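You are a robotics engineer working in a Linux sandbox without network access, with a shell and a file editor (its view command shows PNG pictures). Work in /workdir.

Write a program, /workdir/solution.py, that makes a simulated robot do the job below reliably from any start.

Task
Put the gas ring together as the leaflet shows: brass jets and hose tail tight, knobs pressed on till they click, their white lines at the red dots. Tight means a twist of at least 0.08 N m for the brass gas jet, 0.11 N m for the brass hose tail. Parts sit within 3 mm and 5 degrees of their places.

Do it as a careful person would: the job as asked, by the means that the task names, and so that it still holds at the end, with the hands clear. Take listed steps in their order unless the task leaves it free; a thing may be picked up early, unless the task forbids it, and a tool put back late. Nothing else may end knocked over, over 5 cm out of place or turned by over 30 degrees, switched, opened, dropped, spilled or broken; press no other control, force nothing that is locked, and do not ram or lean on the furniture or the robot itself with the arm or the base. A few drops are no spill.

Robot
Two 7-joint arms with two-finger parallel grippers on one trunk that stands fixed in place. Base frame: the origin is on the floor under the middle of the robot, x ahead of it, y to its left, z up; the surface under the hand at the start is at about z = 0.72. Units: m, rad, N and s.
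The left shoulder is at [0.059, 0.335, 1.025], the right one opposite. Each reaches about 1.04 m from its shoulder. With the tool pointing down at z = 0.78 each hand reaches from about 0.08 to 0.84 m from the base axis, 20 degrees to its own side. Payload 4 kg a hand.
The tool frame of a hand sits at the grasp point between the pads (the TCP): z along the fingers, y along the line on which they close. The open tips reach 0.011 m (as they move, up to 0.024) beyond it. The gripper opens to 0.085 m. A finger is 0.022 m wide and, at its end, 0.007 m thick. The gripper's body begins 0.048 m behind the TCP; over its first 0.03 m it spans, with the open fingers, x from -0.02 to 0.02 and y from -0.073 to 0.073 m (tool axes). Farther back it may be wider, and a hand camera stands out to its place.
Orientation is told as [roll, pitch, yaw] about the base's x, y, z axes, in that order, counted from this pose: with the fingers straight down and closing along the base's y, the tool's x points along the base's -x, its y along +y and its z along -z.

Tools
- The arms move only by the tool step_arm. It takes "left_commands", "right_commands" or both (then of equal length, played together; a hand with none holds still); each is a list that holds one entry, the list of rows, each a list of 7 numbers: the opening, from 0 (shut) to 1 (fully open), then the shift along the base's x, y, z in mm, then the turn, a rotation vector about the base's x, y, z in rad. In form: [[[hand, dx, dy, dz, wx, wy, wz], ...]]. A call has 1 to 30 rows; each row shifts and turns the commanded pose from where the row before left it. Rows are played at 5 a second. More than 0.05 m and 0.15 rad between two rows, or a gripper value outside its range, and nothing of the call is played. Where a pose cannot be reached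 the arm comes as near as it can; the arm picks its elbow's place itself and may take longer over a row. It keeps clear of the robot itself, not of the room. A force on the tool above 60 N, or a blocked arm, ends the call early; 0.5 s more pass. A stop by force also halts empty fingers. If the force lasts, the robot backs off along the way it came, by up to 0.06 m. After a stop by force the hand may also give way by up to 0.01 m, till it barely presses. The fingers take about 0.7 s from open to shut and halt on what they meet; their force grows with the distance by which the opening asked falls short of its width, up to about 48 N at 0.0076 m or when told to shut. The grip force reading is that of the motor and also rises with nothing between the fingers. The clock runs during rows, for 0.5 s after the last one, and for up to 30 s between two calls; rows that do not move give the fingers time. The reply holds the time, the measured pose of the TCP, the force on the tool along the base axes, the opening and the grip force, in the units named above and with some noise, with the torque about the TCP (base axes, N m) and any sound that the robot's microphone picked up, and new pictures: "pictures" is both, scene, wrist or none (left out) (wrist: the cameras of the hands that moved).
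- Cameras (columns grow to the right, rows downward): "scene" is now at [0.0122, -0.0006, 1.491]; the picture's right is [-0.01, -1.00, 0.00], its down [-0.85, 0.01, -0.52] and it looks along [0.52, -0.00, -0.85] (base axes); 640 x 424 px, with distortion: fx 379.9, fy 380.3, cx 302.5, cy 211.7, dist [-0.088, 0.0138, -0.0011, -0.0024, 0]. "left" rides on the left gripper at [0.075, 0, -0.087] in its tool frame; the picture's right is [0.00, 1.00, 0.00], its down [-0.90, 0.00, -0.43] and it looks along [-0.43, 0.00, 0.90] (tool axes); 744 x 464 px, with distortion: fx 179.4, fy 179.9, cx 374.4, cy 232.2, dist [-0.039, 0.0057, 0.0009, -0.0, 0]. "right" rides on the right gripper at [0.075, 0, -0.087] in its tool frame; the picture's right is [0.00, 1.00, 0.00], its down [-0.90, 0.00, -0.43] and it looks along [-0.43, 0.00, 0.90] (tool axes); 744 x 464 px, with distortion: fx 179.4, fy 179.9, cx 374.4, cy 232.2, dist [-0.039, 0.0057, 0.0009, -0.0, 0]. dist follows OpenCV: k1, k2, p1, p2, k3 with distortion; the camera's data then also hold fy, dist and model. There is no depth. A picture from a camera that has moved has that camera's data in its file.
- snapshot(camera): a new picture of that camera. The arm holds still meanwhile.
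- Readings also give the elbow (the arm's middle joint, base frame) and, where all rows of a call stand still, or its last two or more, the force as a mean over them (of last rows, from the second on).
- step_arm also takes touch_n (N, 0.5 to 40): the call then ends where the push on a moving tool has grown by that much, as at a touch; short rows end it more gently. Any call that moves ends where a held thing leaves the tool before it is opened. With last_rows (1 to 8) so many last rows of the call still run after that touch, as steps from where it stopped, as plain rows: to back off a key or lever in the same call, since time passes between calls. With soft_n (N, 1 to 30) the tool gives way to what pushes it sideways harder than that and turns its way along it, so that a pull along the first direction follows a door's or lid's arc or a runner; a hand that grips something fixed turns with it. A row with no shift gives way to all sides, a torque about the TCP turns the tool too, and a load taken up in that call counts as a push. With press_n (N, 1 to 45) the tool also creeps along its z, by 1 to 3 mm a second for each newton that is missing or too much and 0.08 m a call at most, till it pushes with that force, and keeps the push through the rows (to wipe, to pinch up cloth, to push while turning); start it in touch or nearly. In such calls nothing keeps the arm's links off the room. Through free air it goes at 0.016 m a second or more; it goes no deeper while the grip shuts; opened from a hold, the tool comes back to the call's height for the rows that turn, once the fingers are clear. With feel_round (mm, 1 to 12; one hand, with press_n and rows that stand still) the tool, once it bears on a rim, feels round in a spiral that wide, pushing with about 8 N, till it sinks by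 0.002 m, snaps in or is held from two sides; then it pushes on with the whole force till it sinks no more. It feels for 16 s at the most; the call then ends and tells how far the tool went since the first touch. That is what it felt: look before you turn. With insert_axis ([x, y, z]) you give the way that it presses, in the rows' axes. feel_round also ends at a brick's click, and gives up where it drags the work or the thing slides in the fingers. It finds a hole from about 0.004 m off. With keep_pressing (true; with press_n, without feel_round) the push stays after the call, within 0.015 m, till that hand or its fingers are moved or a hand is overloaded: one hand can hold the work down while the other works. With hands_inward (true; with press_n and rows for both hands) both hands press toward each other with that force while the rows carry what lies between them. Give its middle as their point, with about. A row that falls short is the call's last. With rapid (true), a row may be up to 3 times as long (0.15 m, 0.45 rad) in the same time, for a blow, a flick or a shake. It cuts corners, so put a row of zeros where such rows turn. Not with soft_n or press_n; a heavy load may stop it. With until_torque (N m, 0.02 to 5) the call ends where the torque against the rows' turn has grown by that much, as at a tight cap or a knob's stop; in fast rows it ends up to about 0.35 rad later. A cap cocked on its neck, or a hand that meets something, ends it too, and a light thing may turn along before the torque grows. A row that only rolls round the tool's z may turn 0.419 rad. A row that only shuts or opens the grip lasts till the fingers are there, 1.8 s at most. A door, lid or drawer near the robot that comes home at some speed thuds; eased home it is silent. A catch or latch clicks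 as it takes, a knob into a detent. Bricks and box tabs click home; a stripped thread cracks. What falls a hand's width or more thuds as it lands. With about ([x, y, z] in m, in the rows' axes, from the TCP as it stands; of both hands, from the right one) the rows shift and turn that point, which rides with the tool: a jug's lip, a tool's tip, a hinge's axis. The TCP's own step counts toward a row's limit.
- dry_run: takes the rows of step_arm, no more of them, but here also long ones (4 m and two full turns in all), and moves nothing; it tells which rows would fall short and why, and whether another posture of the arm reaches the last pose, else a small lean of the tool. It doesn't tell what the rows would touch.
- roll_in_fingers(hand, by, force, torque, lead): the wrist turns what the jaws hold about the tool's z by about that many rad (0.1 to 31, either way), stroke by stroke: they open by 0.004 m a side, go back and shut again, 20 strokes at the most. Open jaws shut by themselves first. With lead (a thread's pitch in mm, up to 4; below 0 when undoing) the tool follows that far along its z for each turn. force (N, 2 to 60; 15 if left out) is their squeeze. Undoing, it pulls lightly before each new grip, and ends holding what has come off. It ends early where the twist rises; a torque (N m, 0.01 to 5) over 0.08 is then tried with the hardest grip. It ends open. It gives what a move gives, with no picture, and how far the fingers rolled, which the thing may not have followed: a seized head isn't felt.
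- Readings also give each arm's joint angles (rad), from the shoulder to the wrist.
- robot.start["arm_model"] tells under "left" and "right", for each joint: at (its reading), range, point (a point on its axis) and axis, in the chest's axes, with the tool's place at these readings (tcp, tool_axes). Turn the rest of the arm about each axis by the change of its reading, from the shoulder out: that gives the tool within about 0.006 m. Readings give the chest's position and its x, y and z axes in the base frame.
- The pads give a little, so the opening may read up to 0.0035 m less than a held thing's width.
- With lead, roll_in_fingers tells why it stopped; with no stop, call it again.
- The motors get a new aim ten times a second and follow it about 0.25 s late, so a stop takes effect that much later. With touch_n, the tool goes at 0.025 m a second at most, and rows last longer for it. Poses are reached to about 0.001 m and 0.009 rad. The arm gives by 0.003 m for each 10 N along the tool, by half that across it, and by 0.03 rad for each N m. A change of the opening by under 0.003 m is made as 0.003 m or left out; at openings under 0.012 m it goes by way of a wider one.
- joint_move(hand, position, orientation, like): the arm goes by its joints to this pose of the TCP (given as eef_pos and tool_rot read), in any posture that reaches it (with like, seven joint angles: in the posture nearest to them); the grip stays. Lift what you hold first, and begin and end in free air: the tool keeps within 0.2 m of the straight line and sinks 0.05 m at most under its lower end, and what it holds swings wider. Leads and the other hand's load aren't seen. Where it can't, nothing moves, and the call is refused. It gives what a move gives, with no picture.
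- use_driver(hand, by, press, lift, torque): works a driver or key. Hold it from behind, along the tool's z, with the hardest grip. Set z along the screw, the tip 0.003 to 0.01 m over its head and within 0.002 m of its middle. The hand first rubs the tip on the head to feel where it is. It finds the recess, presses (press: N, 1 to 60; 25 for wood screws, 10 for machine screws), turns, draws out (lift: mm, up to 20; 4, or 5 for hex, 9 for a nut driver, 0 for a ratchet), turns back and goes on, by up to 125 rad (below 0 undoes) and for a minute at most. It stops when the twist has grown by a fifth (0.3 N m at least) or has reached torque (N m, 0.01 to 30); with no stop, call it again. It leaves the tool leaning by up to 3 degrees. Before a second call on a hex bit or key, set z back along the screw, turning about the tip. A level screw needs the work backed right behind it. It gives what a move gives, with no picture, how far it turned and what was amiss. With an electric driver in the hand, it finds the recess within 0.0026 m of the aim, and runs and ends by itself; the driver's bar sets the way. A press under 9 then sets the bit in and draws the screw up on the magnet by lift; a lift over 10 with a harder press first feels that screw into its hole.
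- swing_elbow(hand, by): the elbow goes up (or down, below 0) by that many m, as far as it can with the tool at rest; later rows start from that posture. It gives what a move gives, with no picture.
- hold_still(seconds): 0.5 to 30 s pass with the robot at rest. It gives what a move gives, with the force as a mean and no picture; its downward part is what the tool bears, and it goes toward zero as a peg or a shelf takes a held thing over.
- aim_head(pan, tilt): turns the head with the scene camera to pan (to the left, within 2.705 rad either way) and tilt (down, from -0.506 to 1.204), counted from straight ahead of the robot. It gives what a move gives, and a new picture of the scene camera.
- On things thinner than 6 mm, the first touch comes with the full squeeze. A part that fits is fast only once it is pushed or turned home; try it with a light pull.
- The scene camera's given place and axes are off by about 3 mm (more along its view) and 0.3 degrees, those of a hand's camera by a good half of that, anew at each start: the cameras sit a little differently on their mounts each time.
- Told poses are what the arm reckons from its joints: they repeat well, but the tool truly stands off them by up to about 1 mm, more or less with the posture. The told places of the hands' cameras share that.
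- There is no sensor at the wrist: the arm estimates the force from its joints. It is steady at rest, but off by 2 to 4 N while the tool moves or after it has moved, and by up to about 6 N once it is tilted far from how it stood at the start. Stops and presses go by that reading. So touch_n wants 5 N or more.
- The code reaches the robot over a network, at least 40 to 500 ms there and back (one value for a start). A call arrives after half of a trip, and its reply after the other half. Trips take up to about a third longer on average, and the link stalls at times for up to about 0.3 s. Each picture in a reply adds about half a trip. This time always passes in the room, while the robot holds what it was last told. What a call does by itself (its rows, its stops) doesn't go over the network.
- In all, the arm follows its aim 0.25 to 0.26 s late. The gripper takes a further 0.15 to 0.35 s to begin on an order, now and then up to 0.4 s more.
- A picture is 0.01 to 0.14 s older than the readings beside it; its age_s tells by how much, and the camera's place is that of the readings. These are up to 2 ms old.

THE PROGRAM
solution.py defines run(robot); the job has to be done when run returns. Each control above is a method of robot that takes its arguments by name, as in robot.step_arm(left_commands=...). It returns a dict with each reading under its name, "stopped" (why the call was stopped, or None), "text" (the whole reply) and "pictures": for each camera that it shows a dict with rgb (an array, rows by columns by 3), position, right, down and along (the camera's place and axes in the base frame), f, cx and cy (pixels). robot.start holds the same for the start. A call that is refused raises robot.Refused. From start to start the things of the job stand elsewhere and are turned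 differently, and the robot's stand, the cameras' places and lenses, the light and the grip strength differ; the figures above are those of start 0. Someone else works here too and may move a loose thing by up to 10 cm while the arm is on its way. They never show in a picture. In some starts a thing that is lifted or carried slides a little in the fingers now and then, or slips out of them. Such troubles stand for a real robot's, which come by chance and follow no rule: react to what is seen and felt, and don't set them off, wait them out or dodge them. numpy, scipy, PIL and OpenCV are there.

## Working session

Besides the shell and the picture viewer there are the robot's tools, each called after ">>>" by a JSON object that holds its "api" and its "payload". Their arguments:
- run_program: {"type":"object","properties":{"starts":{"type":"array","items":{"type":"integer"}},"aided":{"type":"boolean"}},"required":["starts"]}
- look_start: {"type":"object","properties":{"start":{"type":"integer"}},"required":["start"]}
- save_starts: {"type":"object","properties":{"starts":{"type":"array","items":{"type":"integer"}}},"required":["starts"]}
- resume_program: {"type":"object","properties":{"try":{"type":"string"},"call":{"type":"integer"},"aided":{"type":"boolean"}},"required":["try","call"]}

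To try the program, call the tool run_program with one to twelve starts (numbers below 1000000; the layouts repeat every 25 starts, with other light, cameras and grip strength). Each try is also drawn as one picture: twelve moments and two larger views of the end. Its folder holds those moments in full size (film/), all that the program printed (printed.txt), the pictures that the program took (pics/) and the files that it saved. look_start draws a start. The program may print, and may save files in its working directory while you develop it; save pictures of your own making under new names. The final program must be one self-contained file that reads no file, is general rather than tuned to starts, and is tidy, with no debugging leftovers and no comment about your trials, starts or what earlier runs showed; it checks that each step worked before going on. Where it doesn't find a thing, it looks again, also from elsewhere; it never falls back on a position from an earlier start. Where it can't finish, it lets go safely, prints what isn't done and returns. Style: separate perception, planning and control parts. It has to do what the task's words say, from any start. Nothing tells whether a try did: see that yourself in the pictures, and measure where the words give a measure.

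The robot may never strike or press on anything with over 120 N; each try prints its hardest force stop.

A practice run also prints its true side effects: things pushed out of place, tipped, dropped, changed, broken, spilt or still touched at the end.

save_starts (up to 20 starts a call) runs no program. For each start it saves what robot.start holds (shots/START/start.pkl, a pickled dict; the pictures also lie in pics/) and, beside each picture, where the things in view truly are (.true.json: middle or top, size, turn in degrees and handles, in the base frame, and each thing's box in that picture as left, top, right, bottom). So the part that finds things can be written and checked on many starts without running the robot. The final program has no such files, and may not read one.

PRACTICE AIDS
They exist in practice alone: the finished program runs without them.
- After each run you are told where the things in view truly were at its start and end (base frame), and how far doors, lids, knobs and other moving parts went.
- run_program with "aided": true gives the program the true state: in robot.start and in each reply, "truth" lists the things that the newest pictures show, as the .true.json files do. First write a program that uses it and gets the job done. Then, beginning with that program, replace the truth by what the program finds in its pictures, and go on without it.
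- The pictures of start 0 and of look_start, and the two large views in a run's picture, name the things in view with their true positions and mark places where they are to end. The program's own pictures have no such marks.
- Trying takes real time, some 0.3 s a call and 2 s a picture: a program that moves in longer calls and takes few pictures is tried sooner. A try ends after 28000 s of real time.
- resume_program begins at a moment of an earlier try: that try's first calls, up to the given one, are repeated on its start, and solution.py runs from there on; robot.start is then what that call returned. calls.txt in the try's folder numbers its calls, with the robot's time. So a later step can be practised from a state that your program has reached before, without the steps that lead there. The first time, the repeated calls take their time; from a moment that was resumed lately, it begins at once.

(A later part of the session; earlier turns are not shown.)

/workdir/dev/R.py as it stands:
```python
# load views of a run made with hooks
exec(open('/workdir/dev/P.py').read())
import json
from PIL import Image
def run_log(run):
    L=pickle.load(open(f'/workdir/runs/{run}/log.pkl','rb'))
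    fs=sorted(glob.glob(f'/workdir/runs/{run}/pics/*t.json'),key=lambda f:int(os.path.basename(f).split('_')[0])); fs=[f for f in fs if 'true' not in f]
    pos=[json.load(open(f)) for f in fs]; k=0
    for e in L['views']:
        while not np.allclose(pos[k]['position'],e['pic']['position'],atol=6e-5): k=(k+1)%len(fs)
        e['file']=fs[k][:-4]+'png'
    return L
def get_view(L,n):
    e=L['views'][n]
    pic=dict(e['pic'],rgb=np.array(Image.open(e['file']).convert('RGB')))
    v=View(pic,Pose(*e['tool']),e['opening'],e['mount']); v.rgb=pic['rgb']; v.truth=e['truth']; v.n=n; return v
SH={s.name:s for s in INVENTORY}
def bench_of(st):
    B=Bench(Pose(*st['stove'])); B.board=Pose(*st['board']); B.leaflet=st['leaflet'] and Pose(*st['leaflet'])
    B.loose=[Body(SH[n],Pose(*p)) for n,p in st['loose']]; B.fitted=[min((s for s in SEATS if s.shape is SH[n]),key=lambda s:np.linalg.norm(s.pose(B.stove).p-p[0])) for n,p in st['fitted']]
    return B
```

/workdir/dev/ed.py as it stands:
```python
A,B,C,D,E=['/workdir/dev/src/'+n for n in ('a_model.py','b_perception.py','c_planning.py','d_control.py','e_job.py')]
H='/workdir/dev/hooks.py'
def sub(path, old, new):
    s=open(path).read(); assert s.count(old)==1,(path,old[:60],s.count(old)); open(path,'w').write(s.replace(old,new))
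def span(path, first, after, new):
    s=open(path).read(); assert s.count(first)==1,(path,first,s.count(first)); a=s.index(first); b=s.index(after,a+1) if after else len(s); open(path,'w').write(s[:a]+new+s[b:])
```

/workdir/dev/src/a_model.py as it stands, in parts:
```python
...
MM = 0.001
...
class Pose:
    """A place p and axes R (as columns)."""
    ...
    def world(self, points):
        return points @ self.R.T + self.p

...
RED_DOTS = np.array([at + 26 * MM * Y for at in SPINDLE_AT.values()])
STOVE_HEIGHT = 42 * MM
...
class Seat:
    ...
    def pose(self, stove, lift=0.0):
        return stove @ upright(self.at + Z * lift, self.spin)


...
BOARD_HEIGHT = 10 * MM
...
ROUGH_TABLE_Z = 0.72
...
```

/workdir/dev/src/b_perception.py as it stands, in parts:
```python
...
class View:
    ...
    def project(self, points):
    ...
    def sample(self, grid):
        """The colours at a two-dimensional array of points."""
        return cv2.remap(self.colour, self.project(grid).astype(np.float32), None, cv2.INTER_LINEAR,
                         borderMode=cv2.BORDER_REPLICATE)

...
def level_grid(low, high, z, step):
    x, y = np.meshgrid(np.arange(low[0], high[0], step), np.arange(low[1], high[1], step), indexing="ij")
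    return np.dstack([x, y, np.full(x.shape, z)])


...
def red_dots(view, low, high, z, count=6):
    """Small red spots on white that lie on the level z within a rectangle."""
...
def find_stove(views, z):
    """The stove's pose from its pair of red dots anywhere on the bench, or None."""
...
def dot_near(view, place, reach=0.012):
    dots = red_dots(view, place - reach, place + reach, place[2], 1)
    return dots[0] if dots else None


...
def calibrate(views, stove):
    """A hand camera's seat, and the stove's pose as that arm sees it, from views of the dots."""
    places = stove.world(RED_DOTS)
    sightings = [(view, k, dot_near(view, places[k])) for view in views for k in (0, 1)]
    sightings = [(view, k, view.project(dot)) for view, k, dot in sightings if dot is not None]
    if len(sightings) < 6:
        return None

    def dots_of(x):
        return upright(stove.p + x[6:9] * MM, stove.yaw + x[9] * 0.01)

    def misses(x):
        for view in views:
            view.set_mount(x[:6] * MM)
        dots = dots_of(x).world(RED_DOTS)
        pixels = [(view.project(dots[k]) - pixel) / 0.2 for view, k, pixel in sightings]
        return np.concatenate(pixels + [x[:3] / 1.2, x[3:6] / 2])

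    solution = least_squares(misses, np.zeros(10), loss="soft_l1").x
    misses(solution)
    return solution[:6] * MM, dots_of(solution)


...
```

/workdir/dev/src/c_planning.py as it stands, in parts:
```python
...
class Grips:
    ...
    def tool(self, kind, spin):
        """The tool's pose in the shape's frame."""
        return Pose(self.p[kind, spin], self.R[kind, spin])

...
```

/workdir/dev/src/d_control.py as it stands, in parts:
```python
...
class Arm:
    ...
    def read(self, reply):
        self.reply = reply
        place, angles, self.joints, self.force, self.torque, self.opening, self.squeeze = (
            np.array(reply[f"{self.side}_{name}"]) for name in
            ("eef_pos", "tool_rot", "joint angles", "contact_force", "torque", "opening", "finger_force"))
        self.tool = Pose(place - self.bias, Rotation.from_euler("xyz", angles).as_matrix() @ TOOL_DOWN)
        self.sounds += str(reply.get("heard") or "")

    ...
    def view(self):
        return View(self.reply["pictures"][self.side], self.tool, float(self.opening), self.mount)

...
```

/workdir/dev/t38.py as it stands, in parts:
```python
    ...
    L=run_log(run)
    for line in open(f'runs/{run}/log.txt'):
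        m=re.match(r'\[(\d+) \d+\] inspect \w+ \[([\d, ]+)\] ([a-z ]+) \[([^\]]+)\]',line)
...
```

```bash
cd /workdir && grep -H 'FOUND' runs/01[5-9]*/log.txt runs/02*/log.txt | sed -E 's/ +/ /g; s#runs/##; s#/log.txt##' | awk '{for(i=1;i<=NF;i++) if($i=="score") s=$(i+1); if (s<0.50) print}' | grep -v '022_start177\|022_start174\|016_start112' | cut -c1-170
cat > dev/t43.py <<'E'
exec(open('/workdir/dev/R.py').read())
L=run_log('022_start172')
vs=[get_view(L,n) for n in range(14)]
z=ROUGH_TABLE_Z+BOARD_HEIGHT+STOVE_HEIGHT
for v in vs[:2]:
    print(v.n,[np.round(d*1000) for d in red_dots(v,v.pose.p-.35,v.pose.p+.35,z,12)])
s=find_stove(vs[:2],z); print(s.p*1000,np.degrees(s.yaw))
places=s.world(RED_DOTS)
for v in vs[2:]:
    print(v.n,[None if d is None else np.round((d-p)*1000,1) for p in places for d in [dot_near(v,p)]])
E
cat dev/P.py; python dev/t43.py
```

```text
016_start104:[75 234] LANDED hose tail [738. -58. 790.] tilt 0 moved [-33.8 0.2 -32.7] FOUND
016_start104:[122 349] LANDED gas jet [ 530. -159. 739.] tilt 0 moved [-25.3 -10. -83.4] FOUND
016_start104:[136 386] LANDED gas jet [ 678. -157. 781.] tilt 0 moved [-37.6 -2.4 -42.4] FOUND
016_start104:[167 465] LANDED knob [618. -8. 786.] tilt 0 moved [ 1.7 0.1 -28.6] FOUND
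016_start104:[207 557] LANDED knob [ 597. -142. 782.] tilt 0 moved [ -5.5 -11.1 -32.2] FOUND
016_start104:[230 614] LANDED knob [ 618. -106. 786.] tilt 0 moved [ 0.7 -1. -4.5] FOUND
016_start104:[255 674] LANDED drip ring [545. 311. 737.] tilt 0 moved [ 2.8 -3.5 -111.1] FOUND
016_start104:[282 746] LANDED drip ring [ 529. -446. 737.] tilt 0 moved [-49. -81.8 -95.1] FOUND
016_start104:[296 782] LANDED drip ring [ 529. -447. 737.] tilt 0 moved [-19.1 -30.3 -95.6] FOUND
016_start104:[324 853] LANDED burner throat [746. 241. 750.] tilt 80 moved [-11.1 147.1 -93.2] FOUND
016_start104:[356 934] LANDED burner throat [716. 65. 802.] tilt 70 moved [ 2.2 25.1 -41.4] FOUND
016_start104:[374 984] LANDED burner throat [720. 65. 802.] tilt 71 moved [ 3.8 2. -27.9] FOUND
016_start104:[453 1185] LANDED small flame crown [680. 179. 736.] tilt 0 moved [ -4.1 71.3 -111.8] FOUND
016_start104:[478 1254] LANDED large burner cap [656. 255. 737.] tilt 0 moved [91.4 36. -1.2] FOUND
016_start104:[492 1289] LANDED large burner cap [659. 207. 737.] tilt 0 moved [ -21.5 44.4 -111.8] FOUND
016_start104:[534 1394] LANDED small burner cap [620. -58. 779.] tilt 0 moved [ 1.3 -0.9 -1.2] FOUND
016_start104:[542 1414] LANDED small burner cap [620. -58. 779.] tilt 0 moved [ 0.6 0.1 -1.2] FOUND
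016_start104:[590 1530] LANDED pan support [ 712. -304. 784.] tilt 19 moved [ -4. -74.2 -97.9] FOUND
016_start107:[80 213] LANDED hose tail [821. 105. 729.] tilt 106 moved [ 48.1 12.4 -92.8] FOUND
016_start107:[95 250] LANDED hose tail [821. 105. 729.] tilt 106 moved [ 0.2 -0.6 1.8] FOUND
016_start107:[108 282] LANDED hose tail [821. 105. 729.] tilt 106 moved [ 0.6 -0.4 0.7] FOUND
016_start107:[121 315] LANDED hose tail [821. 105. 729.] tilt 106 moved [ 0.1 -0.6 1.1] FOUND
016_start107:[142 362] LANDED gas jet [555. 153. 739.] tilt 0 moved [-57.4 -15.2 -82.3] FOUND
016_start107:[172 419] LANDED gas jet [626. -3. 781.] tilt 0 moved [-60. -2.2 -40.4] FOUND
016_start107:[203 477] LANDED knob [542. 201. 740.] tilt 0 moved [-34.4 30.4 -73.4] FOUND
016_start107:[217 506] LANDED knob [550. 196. 740.] tilt 0 moved [-30.5 25.1 -73.9] FOUND
016_start107:[227 528] LANDED knob [550. 196. 740.] tilt 0 moved [ 0.5 -0.2 0.3] FOUND
016_start107:[296 664] LANDED knob [610. 37. 790.] tilt 39 moved [ -7.5 -7.6 -24. ] FOUND
016_start107:[345 770] LANDED knob [618. 45. 786.] tilt 0 moved [-0.7 1.2 0.8] FOUND
016_start107:[376 829] LANDED drip ring [620. 391. 737.] tilt 0 moved [-26.9 50.6 -94.3] FOUND
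016_start107:[435 951] LANDED burner throat [724. 221. 802.] tilt 23 moved [ 6.8 30.4 -40.5] FOUND
016_start107:[491 1072] LANDED small flame crown [675. 333. 736.] tilt 0 moved [-0.1 -0.4 0.3] FOUND
016_start107:[518 1126] LANDED large burner cap [646. 236. 779.] tilt 0 moved [-71.8 46.4 -69.2] FOUND
016_start107:[526 1142] LANDED large burner cap [646. 236. 779.] tilt 0 moved [-0.2 0.5 -0.2] FOUND
016_start107:[534 1158] LANDED large burner cap [646. 236. 779.] tilt 0 moved [-0.3 0.7 -0.2] FOUND
016_start107:[542 1174] LANDED large burner cap [646. 236. 779.] tilt 0 moved [-0.1 0.6 -0.2] FOUND
016_start107:[550 1190] LANDED large burner cap [646. 236. 779.] tilt 0 moved [-0.2 0.9 -0.2] FOUND
016_start107:[558 1206] LANDED large burner cap [646. 236. 779.] tilt 0 moved [-0.1 0.5 -0.2] FOUND
016_start107:[614 1329] LANDED pan support [730. 337. 785.] tilt 19 moved [ -0.8 68.3 -89.5] FOUND
016_start107:[661 1440] LANDED pan support [727. 187. 809.] tilt 3 moved [ 9.6 -3.5 -34.3] FOUND
016_start108:[78 224] LANDED hose tail [671. 44. 790.] tilt 0 moved [-63.5 0.6 -31.5] FOUND
016_start108:[92 258] LANDED hose tail [773. 43. 798.] tilt 0 moved [ -0.1 -0.1 -24.2] FOUND
016_start108:[108 291] LANDED gas jet [532. 88. 739.] tilt 0 moved [-31.5 -8.5 -83.3] FOUND
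016_start108:[138 352] LANDED gas jet [617. -43. 781.] tilt 0 moved [-35.7 2.8 -41.1] FOUND
016_start108:[152 381] LANDED gas jet [670. -44. 782.] tilt 143 moved [-47.3 10.2 -40.6] FOUND
016_start108:[203 502] LANDED gas jet [708. -27. 781.] tilt 90 moved [ -9.6 28.4 -11.3] FOUND
016_start108:[263 630] LANDED knob [563. 159. 740.] tilt 0 moved [ -6. 5. -74.1] FOUND
016_start108:[277 664] LANDED knob [537. 145. 740.] tilt 0 moved [-76.8 49.6 -73.2] FOUND
016_start108:[315 747] LANDED knob [539. -52. 740.] tilt 180 moved [-56. -20.7 -74.4] FOUND
016_start108:[347 825] LANDED knob [641. 27. 782.] tilt 180 moved [-24.4 6.4 -62. ] FOUND
016_start108:[458 1072] LANDED drip ring [ 537. -369. 737.] tilt 0 moved [ -2.1 -32.8 -78.6] FOUND
016_start108:[492 1145] LANDED burner throat [790. 300. 749.] tilt 0 moved [ 19.4 31.7 -93.9] FOUND
016_start108:[506 1177] LANDED burner throat [722. 167. 798.] tilt 4 moved [ 5.1 27.1 -44.9] FOUND
016_start108:[604 1417] LANDED small flame crown [669. 299. 736.] tilt 0 moved [-0.4 4.3 -0.2] FOUND
016_start108:[618 1446] LANDED small flame crown [676. 196. 786.] tilt 22 moved [-16.7 73.7 -79.4] FOUND
016_start108:[636 1492] LANDED small flame crown [671. 188. 786.] tilt 22 moved [ -8.6 15.7 -86.6] FOUND
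016_start108:[682 1600] LANDED small burner cap [654. 79. 779.] tilt 180 moved [-44.3 84.8 -70.4] FOUND
016_start108:[697 1633] LANDED small burner cap [654. 79. 779.] tilt 180 moved [-0.7 0.5 -0.8] FOUND
016_start108:[710 1661] LANDED small burner cap [654. 79. 779.] tilt 180 moved [-0.8 -0.2 -0.2] FOUND
016_start108:[723 1690] LANDED small burner cap [654. 79. 779.] tilt 180 moved [-0.8 0.1 -0.8] FOUND
016_start108:[736 1719] LANDED small burner cap [654. 79. 779.] tilt 180 moved [-0.7 0.2 -0.4] FOUND
016_start108:[757 1776] LANDED pan support [782. 444. 761.] tilt 6 moved [-0.3 -0.2 0.3] FOUND
016_start108:[775 1816] LANDED pan support [750. 375. 763.] tilt 0 moved [ -10. 67.8 -126.5] FOUND
016_start108:[830 1955] LANDED pan support [ 710. -200. 785.] tilt 19 moved [ -7.4 -68.8 -89.2] FOUND
016_start109:[59 170] LANDED hose tail [621. 43. 781.] tilt 106 moved [ 0.5 -0.4 0.1] FOUND
016_start109:[103 258] LANDED hose tail [621. 40. 781.] tilt 106 moved [ -1.4 -3. -51.4] FOUND
016_start109:[148 342] LANDED gas jet [548. 101. 739.] tilt 0 moved [-64.6 -17.2 -83.4] FOUND
016_start109:[162 371] LANDED gas jet [672. 126. 782.] tilt 143 moved [-45.2 -14.2 -40.3] FOUND
016_start109:[192 438] LANDED gas jet [715. 106. 781.] tilt 90 moved [ -2.2 -33.6 -8.3] FOUND
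016_start109:[239 534] LANDED gas jet [691. -45. 781.] tilt 180 moved [-27.1 8.8 -42.6] FOUND
016_start109:[257 571] LANDED gas jet [673. -34. 781.] tilt 90 moved [-44.1 19.9 -41.6] FOUND
016_start109:[318 696] LANDED knob [564. 159. 740.] tilt 0 moved [-34.3 44.6 -85. ] FOUND
016_start109:[354 766] LANDED knob [618. -5. 786.] tilt 0 moved [ 0.5 0.2 -28. ] FOUND
016_start109:[378 815] LANDED drip ring [565. 409. 737.] tilt 0 moved [ -4.7 -8.2 -124.9] FOUND
016_start109:[392 842] LANDED drip ring [584. 368. 737.] tilt 0 moved [ 10.2 8.9 -98.8] FOUND
016_start109:[406 875] LANDED drip ring [581. 371. 737.] tilt 0 moved [-20.4 31.6 -96. ] FOUND
016_start109:[486 1048] LANDED burner throat [842. 314. 741.] tilt 80 moved [ 60. 65.6 -102.5] FOUND
016_start109:[519 1130] LANDED burner throat [727. 166. 802.] tilt 14 moved [ 7.3 9.7 -45. ] FOUND
016_start109:[552 1200] LANDED burner throat [ 748. -196. 751.] tilt 80 moved [ 13.1 -87.8 -92. ] FOUND
016_start109:[601 1306] LANDED large flame crown [ 681. -169. 736.] tilt 0 moved [ -4.9 -46.8 -105.8] FOUND
016_start109:[630 1369] LANDED small flame crown [667. 178. 787.] tilt 24 moved [-20. 52.9 -60.5] FOUND
016_start109:[649 1410] LANDED small flame crown [698. 62. 781.] tilt 8 moved [ 1.8 16.7 -73.9] FOUND
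016_start109:[680 1472] LANDED large burner cap [661. 189. 783.] tilt 13 moved [-30.1 29.8 -65. ] FOUND
016_start109:[698 1510] LANDED large burner cap [652. 191. 779.] tilt 0 moved [-65.1 50.8 -70.9] FOUND
016_start109:[727 1569] LANDED small burner cap [ 536. -213. 737.] tilt 0 moved [ -22.1 -16.5 -112.7] FOUND
016_start109:[762 1638] LANDED pan support [708. 392. 763.] tilt 0 moved [ -9.1 73.2 -121.1] FOUND
016_start109:[776 1668] LANDED pan support [709. 303. 763.] tilt 0 moved [ -5.4 91.5 -120.2] FOUND
016_start109:[804 1725] LANDED pan support [ 711. -264. 763.] tilt 0 moved [ -5.5 -53.2 -119.4] FOUND
016_start111:[80 234] LANDED hose tail [720. 42. 790.] tilt 0 moved [-52.2 -1. -32.7] FOUND
016_start111:[94 265] LANDED hose tail [737. 43. 790.] tilt 0 moved [-36. 1. -31.2] FOUND
016_start111:[153 380] LANDED knob [554. 178. 740.] tilt 0 moved [-25.9 41.3 -74. ] FOUND
016_start111:[167 413] LANDED knob [581. 116. 746.] tilt 90 moved [-37.1 25.1 -68.3] FOUND
016_start111:[179 442] LANDED knob [581. 116. 746.] tilt 90 moved [-0. -0.2 -0.3] FOUND
016_start111:[191 470] LANDED knob [581. 116. 746.] tilt 90 moved [-0.9 0.3 -0.7] FOUND
016_start111:[203 499] LANDED knob [581. 116. 746.] tilt 90 moved [-1. 0.3 -1. ] FOUND
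016_start111:[215 527] LANDED knob [581. 116. 746.] tilt 90 moved [-0.9 -0. -0.9] FOUND
016_start111:[238 577] LANDED knob [603. -32. 782.] tilt 0 moved [-14.7 -26.7 -31.9] FOUND
016_start111:[275 651] LANDED drip ring [603. 410. 737.] tilt 0 moved [ 31.2 86.8 -91.3] FOUND
016_start111:[289 681] LANDED drip ring [607. 367. 737.] tilt 0 moved [ 3.1 -23.6 -104.2] FOUND
016_start111:[319 751] LANDED drip ring [ 527. -323. 737.] tilt 0 moved [-42.8 -61.4 -94.8] FOUND
016_start111:[365 857] LANDED burner throat [744. 249. 751.] tilt 80 moved [ 18.3 81.5 -92.3] FOUND
016_start111:[420 996] LANDED burner throat [ 853. -172. 741.] tilt 80 moved [ 54.7 -7.8 -102.1] FOUND
016_start111:[468 1114] LANDED burner throat [564. -12. 751.] tilt 80 moved [ -30.5 -27.9 -101.1] FOUND
016_start111:[556 1313] LANDED pan support [723. 359. 763.] tilt 0 moved [ -11.5 41.8 -121.1] FOUND
016_start111:[584 1374] LANDED pan support [ 718. -284. 763.] tilt 0 moved [ -3.4 -40.7 -120.4] FOUND
018_start114:[277 642] FOUND gas jet [723.9 424.2 747.9] tilt 0 yaw -20 score 0.37 TRUE err [ 6.9 334.2 -50.1] tilt 0 yaw 24.0 z [0.789, 0.807]
018_start115:[105 334] FOUND hose tail [500.5 115.1 729. ] tilt 104 yaw -14 score 0.45 TRUE err [ 1.5 0.1 -0. ] tilt 106 yaw 169.0 z [0.71, 0.748]
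019_start124:[239 614] FOUND large burner cap [692.5 74.3 802.4] tilt 61 yaw -4 score 0.47 TRUE err [ 0.5 0.3 -0.6] tilt 61 yaw 53.0 z [0.763, 0.843]
019_start139:[307 799] FOUND small burner cap [ 642. -138.8 779.7] tilt 0 yaw -6 score 0.49 TRUE err [-0. 0.2 0.7] tilt 0 yaw -88.0 z [0.772, 0.787]
019_start143:[373 913] FOUND small burner cap [693.2 76.9 788.7] tilt 31 yaw 3 score 0.44 TRUE err [-0.8 1.9 -3.3] tilt 149 yaw -109.0 z [0.77, 0.815]
019_start143:[434 1065] FOUND small burner cap [693.7 76.2 790.8] tilt 43 yaw 3 score 0.45 TRUE err [-0.3 1.2 -1.2] tilt 149 yaw -109.0 z [0.77, 0.815]
019_start143:[499 1226] FOUND small burner cap [693.1 76.7 788.7] tilt 31 yaw 3 score 0.44 TRUE err [-0.9 1.7 -3.3] tilt 149 yaw -109.0 z [0.77, 0.815]
019_start143:[555 1369] FOUND small burner cap [693.1 76.8 789. ] tilt 31 yaw -0 score 0.44 TRUE err [-0.9 1.8 -3. ] tilt 149 yaw -109.0 z [0.77, 0.815]
019_start143:[611 1511] FOUND small burner cap [693.1 76.7 788.9] tilt 31 yaw 0 score 0.46 TRUE err [-0.9 1.7 -3.1] tilt 149 yaw -109.0 z [0.77, 0.815]
019_start143:[668 1660] FOUND small burner cap [693.1 76.7 788.8] tilt 31 yaw 3 score 0.45 TRUE err [-0.9 1.7 -3.2] tilt 149 yaw -109.0 z [0.77, 0.815]
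020_start144:[291 827] FOUND large burner cap [717.2 138.8 822.8] tilt 0 yaw -2 score 0.48 TRUE err [ 0.2 -0.2 0.8] tilt 0 yaw -45.0 z [0.815, 0.83]
020_start145:[273 705] FOUND large burner cap [685.4 168.6 802.9] tilt 61 yaw -20 score 0.47 TRUE err [-0.6 0.6 -0.1] tilt 61 yaw -125.0 z [0.765, 0.841]
020_start145:[347 881] FOUND small burner cap [716.8 -53.3 822.7] tilt 0 yaw -1 score 0.49 TRUE err [-0.2 -0.3 0.7] tilt 0 yaw 113.0 z [0.815, 0.83]
020_start149:[288 742] FOUND large burner cap [715.9 39.8 822.4] tilt 0 yaw 0 score 0.47 TRUE err [-0.1 -0.2 0.4] tilt 0 yaw 87.0 z [0.815, 0.83]
020_start160:[362 910] FOUND large burner cap [719. 190.5 825.2] tilt 3 yaw 2 score 0.46 TRUE err [-1. 0.5 3.2] tilt 0 yaw 16.0 z [0.815, 0.83]
022_start172:[147 474] FOUND hose tail [507.2 54.1 732.4] tilt 78 yaw 11 score 0.43 TRUE err [ 1.2 -0.9 -1.6] tilt 78 yaw 138.0 z [0.716, 0.753]
022_start172:[191 598] FOUND hose tail [507.3 54. 732.5] tilt 77 yaw 6 score 0.43 TRUE err [ 1.3 -1. -1.5] tilt 78 yaw 138.0 z [0.716, 0.753]
022_start172:[232 710] FOUND hose tail [507.3 54.1 732.5] tilt 77 yaw 11 score 0.44 TRUE err [ 1.3 -0.9 -1.5] tilt 78 yaw 138.0 z [0.716, 0.753]
022_start172:[272 820] FOUND hose tail [507.3 53.9 732.3] tilt 77 yaw -6 score 0.42 TRUE err [ 1.3 -1.1 -1.7] tilt 78 yaw 138.0 z [0.716, 0.753]
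022_start172:[316 940] FOUND hose tail [507.4 54. 732.5] tilt 76 yaw 5 score 0.43 TRUE err [ 1.4 -1. -1.5] tilt 78 yaw 138.0 z [0.716, 0.753]
022_start172:[358 1057] FOUND hose tail [507.1 54. 732.3] tilt 77 yaw 4 score 0.42 TRUE err [ 1.1 -1. -1.7] tilt 78 yaw 138.0 z [0.716, 0.753]
022_start172:[398 1168] FOUND hose tail [507.2 54. 732.2] tilt 77 yaw 11 score 0.43 TRUE err [ 1.2 -1. -1.8] tilt 78 yaw 138.0 z [0.716, 0.753]
022_start172:[439 1280] FOUND hose tail [507.3 54.1 732.1] tilt 76 yaw -7 score 0.41 TRUE err [ 1.3 -0.9 -1.9] tilt 78 yaw 138.0 z [0.716, 0.753]
022_start172:[479 1394] FOUND hose tail [507.2 54.2 732.5] tilt 77 yaw -7 score 0.44 TRUE err [ 1.2 -0.8 -1.5] tilt 78 yaw 138.0 z [0.716, 0.753]
022_start172:[523 1515] FOUND hose tail [507.3 54.1 732.6] tilt 77 yaw 43 score 0.43 TRUE err [ 1.3 -0.9 -1.4] tilt 78 yaw 138.0 z [0.716, 0.753]
022_start172:[568 1641] FOUND hose tail [507.2 54. 732.6] tilt 77 yaw 11 score 0.44 TRUE err [ 1.2 -1. -1.4] tilt 78 yaw 138.0 z [0.716, 0.753]
022_start172:[608 1752] FOUND hose tail [507.2 54.1 732.4] tilt 77 yaw -7 score 0.44 TRUE err [ 1.2 -0.9 -1.6] tilt 78 yaw 138.0 z [0.716, 0.753]
022_start172:[652 1874] FOUND hose tail [506.3 54.5 733.6] tilt 78 yaw 9 score 0.43 TRUE err [ 0.3 -0.5 -0.4] tilt 78 yaw 138.0 z [0.716, 0.753]
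022_start172:[930 2551] FOUND knob [580.1 97.2 747.5] tilt 106 yaw 56 score 0.41 TRUE err [4.1 0.2 0.5] tilt 90 yaw 90.0 z [0.728, 0.765] spinerr 146
# dev helpers on top of the sources
import sys,pickle,time,glob,os; sys.path.insert(0,'/workdir/dev')
for f in sorted(glob.glob('/workdir/dev/src/*.py')): exec(compile(open(f).read(),f,'exec'))
import util
INVENTORY={x.shape:sum(y.shape is x.shape for y in SEATS) for x in SEATS}
np.set_printoptions(precision=2,suppress=True,linewidth=200)
def mkview(e,mount=np.zeros(6),bias=np.zeros(3)):
    h=e['hand']; r=e['read']
    if h=='scene': v=View(e['pic'])
    else: v=View(e['pic'],Pose(np.array(r[h+'_eef_pos'])-bias,Rotation.from_euler('xyz',r[h+'_tool_rot']).as_matrix()@TOOL_DOWN),r[h+'_opening'],mount)
    v.tag=e['tag']; v.side=h; v.rgb=e['pic']['rgb']; return v
def shape_of(t): return ([s for s in INVENTORY if s.name in t['name']] or [None])[0]
def load(path,verbose=False):
    L=pickle.load(open(path,'rb')); T={}
    for e in L:
        for t in e['truth'] or []:
            if 'size' in t: T[(t['name'],tuple(t['centre']))]=t
    V=[mkview(e) for e in L]; st=find_stove([v for v in V if v.tag=='survey0'],.772); cal={}
    for h in SIDES: cal[h]=calibrate([v for v in V if v.side==h and v.tag=='cal'],st)
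    if verbose: print('stove',st.p*1000,[(h,c[0]*1000,c[1].p*1000,round(np.degrees(c[1].yaw),2)) for h,c in cal.items()])
    st=cal['left'][1]
    V=[mkview(e,cal[e['hand']][0],cal[e['hand']][1].p-st.p) if e['hand'] in cal else mkview(e) for e in L]
    board=Body(BOARD,st@upright([-.038,0,-STOVE_HEIGHT])); ter=Terrain(st.p[2]-STOVE_HEIGHT-BOARD_HEIGHT,[board]+stove_bodies(st))
    return V,[t for t in T.values() if shape_of(t)],st,ter,T
def cam(s):
    c=util.Cam.__new__(util.Cam); c.p=s.pose.p; c.R=s.pose.R.T; c.K=np.array([[s.focal[0],0,s.centre[0]],[0,s.focal[1],s.centre[1]],[0,0,1]]); c.D=s.lens; c.rgb=getattr(s,'rgb',None)
    if c.rgb is None: c.rgb=np.clip(s.colour-10,0,255).astype(np.uint8)
    return c
def overlay(b,v,ter=None,px=200,pad=.008,txt=None):
    im,pr=util.view(cam(v),b.middle,b.shape.size+pad,px,gam=.8); P,n,outer=outline(b.shape,b.pose,v,ter)
    util.draw(im,pr(P[outer]),(0,255,0)); util.draw(im,pr(P[~outer]),(255,0,255))
    if txt: cv2.putText(im,txt,(2,12),0,.42,(255,255,255))
    return im
0 [array([621.,  21., 772.]), array([583., 104., 772.])]
1 [array([ 273., -125.,  772.]), array([201., -80., 772.])]
[681.07  70.13 772.  ] 24.622978529021566
2 [None, array([-2.2,  2.2, -0. ])]
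3 [None, array([-2.8,  2.7,  0. ])]
4 [None, array([-4.8,  1.7,  0. ])]
5 [None, array([-5.8,  3.3, -0. ])]
6 [None, array([-4.4,  4.6,  0. ])]
7 [None, array([-5.8,  3.3,  0. ])]
8 [None, array([-1.4,  2.9,  0. ])]
9 [None, array([-2.3,  2.8, -0. ])]
10 [None, array([-4.8,  3.5, -0. ])]
11 [None, array([-5.6,  0.8,  0. ])]
12 [None, array([-2.9, -0.1,  0. ])]
13 [None, array([-5.5,  1. ,  0. ])]
```

```bash
cd /workdir && python - <<'E'
import re,glob
for f in sorted(glob.glob('runs/01[7-9]*/log.txt')+glob.glob('runs/02*/log.txt')):
    if '022_start172' in f: continue
    for l in open(f):
        m=re.match(r'\[(\d+) \d+\] inspect (\w+) \[.*?\] ([a-z ]+) \[(.*?)\] tilt (\d+) yaw \S+ score (\S+) TRUE err \[(.*?)\] tilt (\d+)',l)
        if not m: continue
        e=[float(x) for x in m[7].split()]; s=float(m[6]); real=max(map(abs,e))<6
        if real and s<0.43 and s>0.2: print('REAL ',f[5:17],m[1],m[2],m[3],re.sub(' +',' ',m[4]),m[5],m[8],s,e)
        if not real and s>0.385 and '022_start177' not in f: print('other',f[5:17],m[1],m[2],m[3],re.sub(' +',' ',m[4]),m[5],m[8],s,e)
E
```

```text
REAL  017_start133 443 True small burner cap 717.3 -52.9 822.8 0 0 0.42 [-0.7, 0.1, 0.8]
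REAL  017_start134 510 True small burner cap 717.7 -53.8 822.9 0 0 0.4 [-0.3, 0.2, 0.9]
REAL  017_start137 439 True small burner cap 716.5 46.3 823.1 0 0 0.41 [-0.5, 1.3, 1.1]
other 018_start110 510 True small burner cap 717.5 -5.9 823.  0 180 0.39 [158.5, 248.1, 86.0]
REAL  018_start110 591 True small burner cap 717.7 -4.2 823.  0 0 0.37 [0.7, -1.2, 1.0]
REAL  018_start120 530 True small burner cap 716.8 -53.8 823.1 0 0 0.41 [-0.2, -0.8, 1.1]
REAL  019_start124 294 True large burner cap 717.2 38.8 822.5 0 0 0.39 [0.2, -0.2, 0.5]
REAL  019_start124 350 True small burner cap  717.1 -154.3 822.5 0 180 0.4 [0.1, -1.3, -5.5]
REAL  019_start124 401 True small burner cap  717.3 -154.2 822.5 0 180 0.37 [0.3, -1.2, -5.5]
other 019_start135 85 True burner throat 834.5 273.9 739.9 180 0 0.57 [-15.5, -2.1, 0.9]
other 019_start135 100 True burner throat 834.5 274. 739.9 180 0 0.56 [-15.5, -2.0, 0.9]
other 019_start135 111 True burner throat 834.6 274. 739.9 180 0 0.55 [-15.4, -2.0, 0.9]
other 019_start135 122 True burner throat 834.5 273.9 739.9 180 0 0.56 [-15.5, -2.1, 0.9]
other 019_start135 133 True burner throat 834.5 274. 739.9 180 0 0.56 [-15.5, -2.0, 0.9]
other 019_start135 144 True burner throat 834.5 274. 739.9 180 0 0.56 [-15.5, -2.0, 0.9]
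other 019_start135 155 True burner throat 834.3 274.1 739.9 180 0 0.56 [-15.7, -1.9, 0.9]
other 019_start135 166 True burner throat 834.6 274. 739.9 180 0 0.56 [-15.4, -2.0, 0.9]
other 019_start135 178 True burner throat 834.5 273.9 739.9 180 0 0.55 [-15.5, -2.1, 0.9]
other 019_start135 189 True burner throat 834.5 274. 739.9 180 0 0.56 [-15.5, -2.0, 0.9]
other 019_start135 200 True burner throat 834.5 273.8 739.9 180 0 0.56 [-15.5, -2.2, 0.9]
other 019_start135 239 True burner throat  821.8 -244.2 742.  81 0 0.58 [-1.2, -106.2, 3.0]
other 019_start135 255 True burner throat  822.2 -244.2 741.6 81 0 0.59 [-0.8, -106.2, 2.6]
other 019_start135 266 True burner throat  822.2 -244.1 741.3 81 0 0.59 [-0.8, -106.1, 2.3]
other 019_start135 277 True burner throat  822.1 -244.2 741.5 81 0 0.6 [-0.9, -106.2, 2.5]
other 019_start135 288 True burner throat  822.2 -244.3 741.3 81 0 0.6 [-0.8, -106.3, 2.3]
other 019_start135 299 True burner throat  822.1 -244.3 741.2 81 0 0.6 [-0.9, -106.3, 2.2]
other 019_start135 310 True burner throat  822. -244.4 741.4 81 0 0.6 [-1.0, -106.4, 2.4]
other 019_start135 321 True burner throat  822.1 -244.3 741.6 81 0 0.59 [-0.9, -106.3, 2.6]
other 019_start135 332 True burner throat  822.1 -244.2 741.5 81 0 0.6 [-0.9, -106.2, 2.5]
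other 019_start135 343 True burner throat  822.1 -244.4 741.2 81 0 0.6 [-0.9, -106.4, 2.2]
other 019_start135 354 True burner throat  822.3 -244.3 741.3 81 0 0.6 [-0.7, -106.3, 2.3]
other 019_start135 373 True pan support 728. 234.4 814.  8 0 0.6 [-66.0, -229.6, 51.0]
other 019_start135 386 True pan support 671.2 403.2 763.9 0 0 0.6 [-122.8, -60.8, 0.9]
other 019_start135 403 True pan support 717.4 191.8 805.9 0 0 0.52 [-76.6, -272.2, 42.9]
other 019_start135 444 True pan support  693.1 -203.8 769.9 5 0 0.63 [-29.9, 65.2, 6.9]
other 019_start135 453 True pan support 717.3 191.8 805.9 0 0 0.5 [-76.7, -272.2, 42.9]
other 019_start135 467 True pan support 718.7 -2.2 805.9 0 0 0.52 [-4.3, 266.8, 42.9]
REAL  019_start136 355 True large burner cap 717.9 140.5 822.8 0 0 0.42 [-0.1, 1.5, 0.8]
REAL  019_start139 329 True small burner cap  717.8 -103.6 822.7 0 0 0.39 [-0.2, 0.4, 0.7]
REAL  019_start139 382 True large burner cap 718.6 89. 822.7 0 0 0.42 [0.6, 1.0, 0.7]
REAL  019_start139 430 True large burner cap 718. 88.7 822.7 0 0 0.41 [0.0, 0.7, 0.7]
REAL  019_start139 434 True small burner cap  717.8 -103.6 822.7 0 0 0.4 [-0.2, 0.4, 0.7]
other 019_start140 84 True burner throat 852.3 8.7 739.  180 0 0.6 [19.3, -94.3, -0.0]
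other 019_start140 99 True burner throat 852.3 8.8 739.  180 0 0.59 [19.3, -94.2, -0.0]
other 019_start140 110 True burner throat 852.3 8.6 739.  180 0 0.58 [19.3, -94.4, -0.0]
other 019_start140 121 True burner throat 852.4 8.8 739.  180 0 0.6 [19.4, -94.2, -0.0]
other 019_start140 132 True burner throat 852.4 8.8 739.  180 0 0.58 [19.4, -94.2, -0.0]
other 019_start140 143 True burner throat 852.5 8.8 739.  180 0 0.59 [19.5, -94.2, -0.0]
other 019_start140 154 True burner throat 852.3 8.7 739.  180 0 0.59 [19.3, -94.3, -0.0]
other 019_start140 165 True burner throat 852.4 8.7 739.  180 0 0.6 [19.4, -94.3, -0.0]
other 019_start140 176 True burner throat 852.2 8.8 739.  180 0 0.58 [19.2, -94.2, -0.0]
other 019_start140 187 True burner throat 852.4 8.8 739.  180 0 0.59 [19.4, -94.2, -0.0]
other 019_start140 198 True burner throat 852.3 8.7 739.  180 0 0.61 [19.3, -94.3, -0.0]
other 019_start140 215 True burner throat  753.1 -269. 749.  0 0 0.64 [-16.9, -59.0, -0.0]
other 019_start140 251 True burner throat  879.1 -408.1 741.  81 0 0.63 [109.1, -198.1, -8.0]
other 019_start140 270 True burner throat 629.3 40.7 791.  0 0 0.61 [-203.7, -62.3, 52.0]
other 019_start140 283 True burner throat 717.5 -53.7 795.  0 0 0.5 [-52.5, 156.3, 46.0]
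other 019_start140 301 True small flame crown 673.8 15.7 781.3 9 0 0.63 [-18.2, -271.3, 45.3]
other 019_start140 306 True burner throat 717.5 -53.7 795.  0 0 0.49 [-52.5, 156.3, 46.0]
other 019_start140 320 True small flame crown 717.6 -53.3 815.  0 0 0.51 [25.6, -340.3, 79.0]
other 019_start140 334 True small burner cap  649.8 -106.7 779.5 0 0 0.56 [116.8, 115.3, 42.5]
other 019_start140 339 True small flame crown 717.6 -53.2 815.  0 0 0.59 [25.6, -340.2, 79.0]
other 019_start140 354 True small burner cap 717.4 -53.8 822.5 0 0 0.49 [184.4, 168.2, 85.5]
other 019_start140 375 True pan support 721.5 152.9 808.6 3 5 0.57 [-66.5, -330.1, 49.6]
other 019_start140 388 True pan support 711.6 393.2 763.  0 5 0.61 [-76.4, -89.8, 4.0]
other 019_start140 392 True small burner cap 717.5 -53.4 822.5 0 0 0.58 [184.5, 168.6, 85.5]
other 019_start140 405 True pan support 717.3 140.3 805.  0 5 0.51 [-70.7, -342.7, 46.0]
other 019_start140 424 True pan support 717. -54. 805. 0 7 0.53 [8.0, 355.0, 43.0]
other 019_start140 438 True pan support  601.3 -307.5 763.  0 7 0.64 [-107.7, 101.5, 1.0]
other 019_start140 445 True small burner cap 717.5 -53.3 822.5 0 0 0.45 [184.5, 168.7, 85.5]
other 019_start140 447 True pan support 717.3 140.5 805.  0 5 0.52 [-70.7, -342.5, 46.0]
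other 019_start140 461 True pan support 717.3 -54.5 805.  0 7 0.54 [8.3, 354.5, 43.0]
REAL  019_start143 828 True small flame crown 717.8 45.5 815.2 0 0 0.39 [-0.2, 0.5, 0.2]
REAL  019_start143 850 True small flame crown 717.8 45.5 815.2 0 0 0.39 [-0.2, 0.5, 0.2]
REAL  020_start144 457 True small burner cap 717.4 -54.3 822.8 0 0 0.42 [0.4, -0.3, 0.8]
REAL  020_start145 454 True large burner cap 717.1 140. 822.7 0 0 0.41 [0.1, 0.0, 0.7]
REAL  020_start149 496 True small burner cap  717.3 -154.8 822.4 0 0 0.42 [0.3, -0.8, 0.4]
REAL  020_start149 531 True large burner cap 716. 42.2 822.4 0 0 0.38 [-0.0, 0.2, 0.4]
REAL  020_start149 535 True small burner cap  718.7 -152.6 822.4 0 0 0.39 [0.7, 0.4, 0.4]
other 020_start151 460 True burner throat 718.7 140. 795.5 2 0 0.52 [0.7, 195.0, 0.5]
REAL  020_start153 394 True small burner cap 717.3 -53.8 822.8 0 0 0.4 [0.3, 1.2, 0.8]
REAL  020_start160 519 True large burner cap 718.4 190.7 823.6 0 0 0.39 [0.4, 0.7, 1.6]
REAL  021_start163 467 True small burner cap 718.4 -3.8 822.4 0 0 0.4 [0.4, -0.8, 0.4]
REAL  021_start166 437 True small burner cap 717.1 -54. 822.4 0 0 0.4 [0.1, 0.0, 0.4]
REAL  021_start167 614 True small burner cap 717.3 -53.7 822.8 0 0 0.42 [-0.7, -0.7, 0.8]
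REAL  021_start169 476 True small burner cap 715.9 -54.9 822.  0 0 0.42 [-1.1, -0.9, 0.0]
REAL  021_start169 497 True small burner cap 716. -54.5 822.  0 0 0.4 [-1.0, -0.5, 0.0]
REAL  021_start171 469 True small burner cap 716.9 -53.7 822.7 0 0 0.42 [-0.1, 0.3, 0.7]
other 022_start174 564 False knob  774.8 -441.2 746.1 120 0 0.39 [244.8, -224.2, 6.1]
other 022_start174 974 True knob  512.9 -192.5 740.3 180 0 0.58 [-17.1, 24.5, 0.3]
other 022_start174 999 True knob 578.3 -40.9 747.6 85 29 0.58 [77.3, -147.9, 10.6]
other 022_start174 1022 True knob 579.3 -8.5 747.2 90 29 0.53 [78.3, -115.5, 10.2]
other 022_start174 1038 True knob 621.1 -52.1 789.  102 0 0.68 [91.1, 164.9, 49.0]
other 022_start174 1055 True knob 621.5 -52.2 788.8 101 0 0.6 [91.5, 164.8, 48.8]
other 022_start174 1071 True knob 606.7 -75.3 789.1 101 0 0.58 [76.7, 141.7, 49.1]
other 022_start174 1086 True knob 606.7 -75.3 788.8 101 0 0.61 [76.7, 141.7, 48.8]
other 022_start174 1099 True knob  619.3 -156.8 782.4 0 0 0.56 [89.3, 60.2, 42.4]
other 022_start174 1112 True knob  618. -105.6 786.4 0 0 0.53 [88.0, 111.4, 46.4]
other 022_start174 1143 True burner throat 568.5 -31. 751.5 80 0 0.57 [-191.5, 261.0, 2.5]
other 022_start174 1159 True burner throat 552.9 -20.8 750.9 81 0 0.58 [-207.1, 271.2, 1.9]
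other 022_start174 1175 True burner throat 550.7 -16.8 749.4 0 0 0.55 [-294.3, -172.8, 10.4]
other 022_start174 1188 True burner throat 717.2 39.8 795.4 0 0 0.61 [-127.8, -116.2, 56.4]
other 022_start174 1206 True burner throat  551.4 -109. 749.4 0 0 0.53 [-208.6, 183.0, 0.4]
other 022_start174 1208 True burner throat 717.5 39.7 795.4 0 0 0.64 [-127.5, -116.3, 56.4]
other 022_start174 1221 True burner throat  716.8 -154.2 795.4 0 0 0.59 [-43.2, 137.8, 46.4]
```

```bash
cd /workdir && cat > dev/t44.py <<'E'
exec(open('/workdir/dev/R.py').read())
L=run_log('022_start172')
v=get_view(L,0)
g=level_grid((.54,-.03),(.68,.17),.772,.00025)
im=np.clip(v.sample(g)-10,0,255).astype(np.uint8)[::-1,::-1]
Image.fromarray(im).save('/tmp/a.png')
E
python dev/t44.py
```

```text
(no output)
```

View /tmp/a.png

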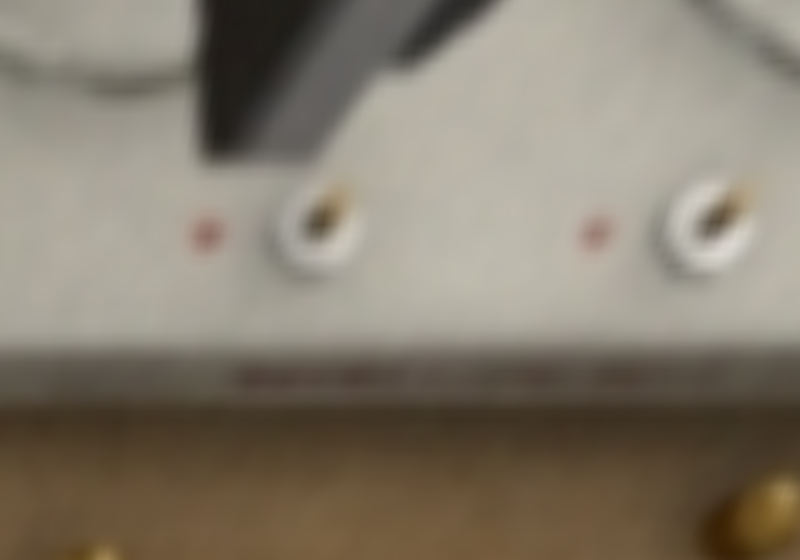

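```bash
cd /workdir && cp -r dev/src dev/src_ctx10a && python - <<'E'
exec(open('/workdir/dev/ed.py').read())
sub(B,'''    """A hand camera's seat, and the stove's pose as that arm sees it, from views of the dots."""
    places = stove.world(RED_DOTS)
    sightings = [(view, k, dot_near(view, places[k])) for view in views for k in (0, 1)]
    sightings = [(view, k, view.project(dot)) for view, k, dot in sightings if dot is not None]
    if len(sightings) < 6:
        return None
''','''    """A hand camera's seat, and the stove's pose as that arm sees it; None unless the views agree on both dots."""
    places = stove.world(RED_DOTS)
    sightings = [(view, k, dot_near(view, places[k])) for view in views for k in (0, 1)]
    sightings = [(view, k, view.project(dot)) for view, k, dot in sightings if dot is not None]
''')
sub(B,'''    misses(solution)
    return solution[:6] * MM, dots_of(solution)
''','''    errors = np.linalg.norm(misses(solution)[:-6].reshape(-1, 2), axis=1)
    agreeing = [k for (_, k, _), error in zip(sightings, errors) if error < 5]
    return (solution[:6] * MM, dots_of(solution)) if min(agreeing.count(0), agreeing.count(1)) >= 4 else None
''')
E
cat > dev/t45.py <<'E'
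exec(open('/workdir/dev/R.py').read())
import collections
_ls=least_squares
for r in sorted(glob.glob('/workdir/runs/01[5-9]*')+glob.glob('/workdir/runs/02*')):
    r=os.path.basename(r)
    try: L=run_log(r)
    except Exception as e: print(r,'skip'); continue
    z=ROUGH_TABLE_Z+BOARD_HEIGHT+STOVE_HEIGHT
    vs=[get_view(L,n) for n in range(16)]
    s=find_stove(vs[:2],z); out=[]
    if not s: print(r,'no first'); s=Pose(*L['states'][0]['stove'])
    k=2
    while abs(vs[k].tool.p[2]-vs[k].tool.p[2])>1: k+=1
    for side in ('right','left'):
        V=[v for v,e in zip(vs,L['views']) if e['side']==side and v.n>=2][:6]
        keep={}
        def least_squares(f,x,**k):
            sol=_ls(f,x,**k); keep['e']=np.linalg.norm(f(sol.x)[:-6].reshape(-1,2),axis=1); return sol
        c=calibrate(V,s)
        out.append((bool(c),len(keep['e']),np.sort(keep['e'])[-3:].round(1).tolist()))
    print(r,out,flush=True)
E
python dev/t45.py
```

```text
015_start103 [(True, 12, [1.2, 1.6, 1.6]), (True, 12, [1.1, 1.1, 1.3])]
015_start106 [(True, 12, [2.1, 2.2, 2.8]), (True, 12, [1.0, 1.1, 1.2])]Traceback (most recent call last):
  File "/workdir/dev/t45.py", line 9, in <module>
    vs=[get_view(L,n) for n in range(16)]
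        ~~~~~~~~^^^^^
  File "<string>", line 14, in get_view
IndexError: list index out of range
```

```bash
cd /workdir && sed -i 's/vs=\[get_view(L,n) for n in range(16)\]/if len(L["views"])<16: continue\n    vs=[get_view(L,n) for n in range(16)]/' dev/t45.py && python dev/t45.py
```

```text
015_start103 [(True, 12, [1.2, 1.6, 1.6]), (True, 12, [1.1, 1.1, 1.3])]
015_start106 [(True, 12, [2.1, 2.2, 2.8]), (True, 12, [1.0, 1.1, 1.2])]
015_start113 [(True, 12, [1.2, 1.6, 1.8]), (True, 12, [1.3, 1.3, 1.4])]
015_start122 [(True, 12, [0.9, 1.1, 1.2]), (True, 12, [1.8, 2.0, 2.0])]
015_start46 [(True, 12, [1.7, 2.4, 2.5]), (True, 12, [1.2, 1.3, 1.8])]
016_start104 [(True, 12, [2.3, 2.6, 2.7]), (True, 12, [1.6, 1.9, 2.2])]
016_start107 [(True, 12, [0.9, 1.0, 1.1]), (True, 12, [2.0, 2.0, 2.4])]
016_start108 [(True, 12, [1.0, 1.1, 1.3]), (True, 12, [1.1, 1.1, 1.1])]
016_start109 [(True, 12, [1.4, 1.7, 2.2]), (True, 12, [1.0, 1.0, 1.3])]
016_start111 no first
016_start111 [(True, 12, [1.6, 1.7, 1.9]), (True, 12, [0.7, 0.8, 0.8])]
016_start112 [(True, 12, [1.2, 1.2, 1.3]), (True, 12, [1.0, 1.6, 1.9])]
017_start100 [(True, 12, [1.1, 1.1, 1.2]), (True, 12, [1.4, 1.6, 2.3])]
017_start105 [(True, 12, [0.8, 1.0, 1.2]), (True, 12, [0.8, 0.8, 1.3])]
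017_start132 [(True, 12, [0.9, 1.3, 1.4]), (True, 12, [0.9, 1.0, 1.2])]
017_start133 [(True, 12, [1.3, 1.3, 1.5]), (True, 12, [0.8, 0.9, 0.9])]
017_start134 [(True, 12, [0.7, 0.8, 1.3]), (True, 12, [1.1, 2.2, 2.2])]
017_start137 [(True, 12, [1.6, 2.0, 2.5]), (True, 12, [1.1, 1.3, 1.6])]
018_start110 [(True, 12, [1.2, 1.7, 1.8]), (True, 12, [1.7, 1.8, 2.2])]
018_start114 [(True, 12, [2.3, 2.4, 2.5]), (True, 12, [1.2, 1.2, 1.3])]
018_start115 [(True, 12, [1.1, 1.3, 1.8]), (True, 12, [0.7, 0.8, 1.3])]
018_start118 [(True, 12, [1.3, 1.9, 2.2]), (True, 12, [0.8, 1.0, 1.1])]
018_start120 [(True, 12, [1.4, 1.5, 2.4]), (True, 12, [0.7, 0.8, 0.9])]
018_start123 [(True, 12, [0.9, 1.0, 1.2]), (True, 12, [1.6, 1.6, 1.6])]
019_start124 no first
019_start124 [(True, 12, [1.1, 1.2, 2.4]), (True, 12, [1.1, 1.1, 1.2])]
019_start135 no first
019_start135 [(True, 12, [1.3, 1.4, 1.7]), (True, 12, [1.4, 1.9, 1.9])]
019_start136 [(True, 12, [2.1, 2.2, 3.1]), (True, 12, [2.4, 3.9, 4.8])]
019_start139 [(True, 12, [3.2, 3.6, 3.9]), (True, 12, [1.1, 1.1, 1.2])]
019_start140 [(True, 12, [1.7, 2.0, 2.1]), (True, 12, [0.9, 0.9, 0.9])]
019_start143 [(True, 12, [1.1, 1.1, 2.5]), (True, 12, [1.0, 1.2, 1.3])]
020_start144 [(True, 12, [1.2, 1.5, 1.9]), (True, 12, [1.0, 1.0, 1.6])]
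020_start145 [(True, 12, [1.0, 1.0, 1.1]), (True, 12, [1.1, 1.1, 1.2])]
020_start149 [(True, 12, [1.2, 2.0, 2.1]), (True, 12, [0.9, 1.1, 1.3])]
020_start151 [(True, 12, [2.2, 2.7, 2.8]), (True, 12, [1.3, 1.4, 1.4])]
020_start153 [(True, 12, [1.2, 1.2, 1.4]), (True, 12, [0.7, 0.9, 1.1])]
020_start160 no first
020_start160 [(True, 12, [1.4, 1.6, 1.8]), (True, 12, [0.9, 1.0, 1.3])]
021_start162 [(True, 12, [1.2, 1.2, 1.3]), (True, 12, [0.9, 0.9, 1.0])]
021_start163 [(True, 12, [2.2, 2.5, 2.7]), (True, 12, [1.1, 1.2, 1.2])]
021_start166 [(True, 12, [1.3, 1.5, 1.7]), (True, 12, [1.0, 1.0, 1.1])]
021_start167 [(True, 12, [2.0, 2.5, 2.5]), (True, 12, [1.2, 1.4, 1.5])]
021_start169 [(True, 12, [0.9, 1.1, 2.0]), (True, 12, [0.6, 0.7, 1.0])]
021_start171 [(True, 12, [1.1, 1.3, 1.4]), (True, 12, [0.8, 0.8, 1.3])]
022_start172 [(False, 6, [0.4, 0.6, 0.8]), (False, 6, [0.5, 0.7, 1.1])]
022_start174 [(True, 12, [0.7, 1.1, 1.2]), (True, 12, [1.5, 2.1, 3.6])]
022_start177 [(True, 12, [0.7, 0.7, 1.2]), (True, 12, [1.3, 1.7, 1.8])]
022_start180 [(True, 12, [1.3, 1.6, 2.0]), (True, 12, [1.1, 1.1, 1.4])]
```

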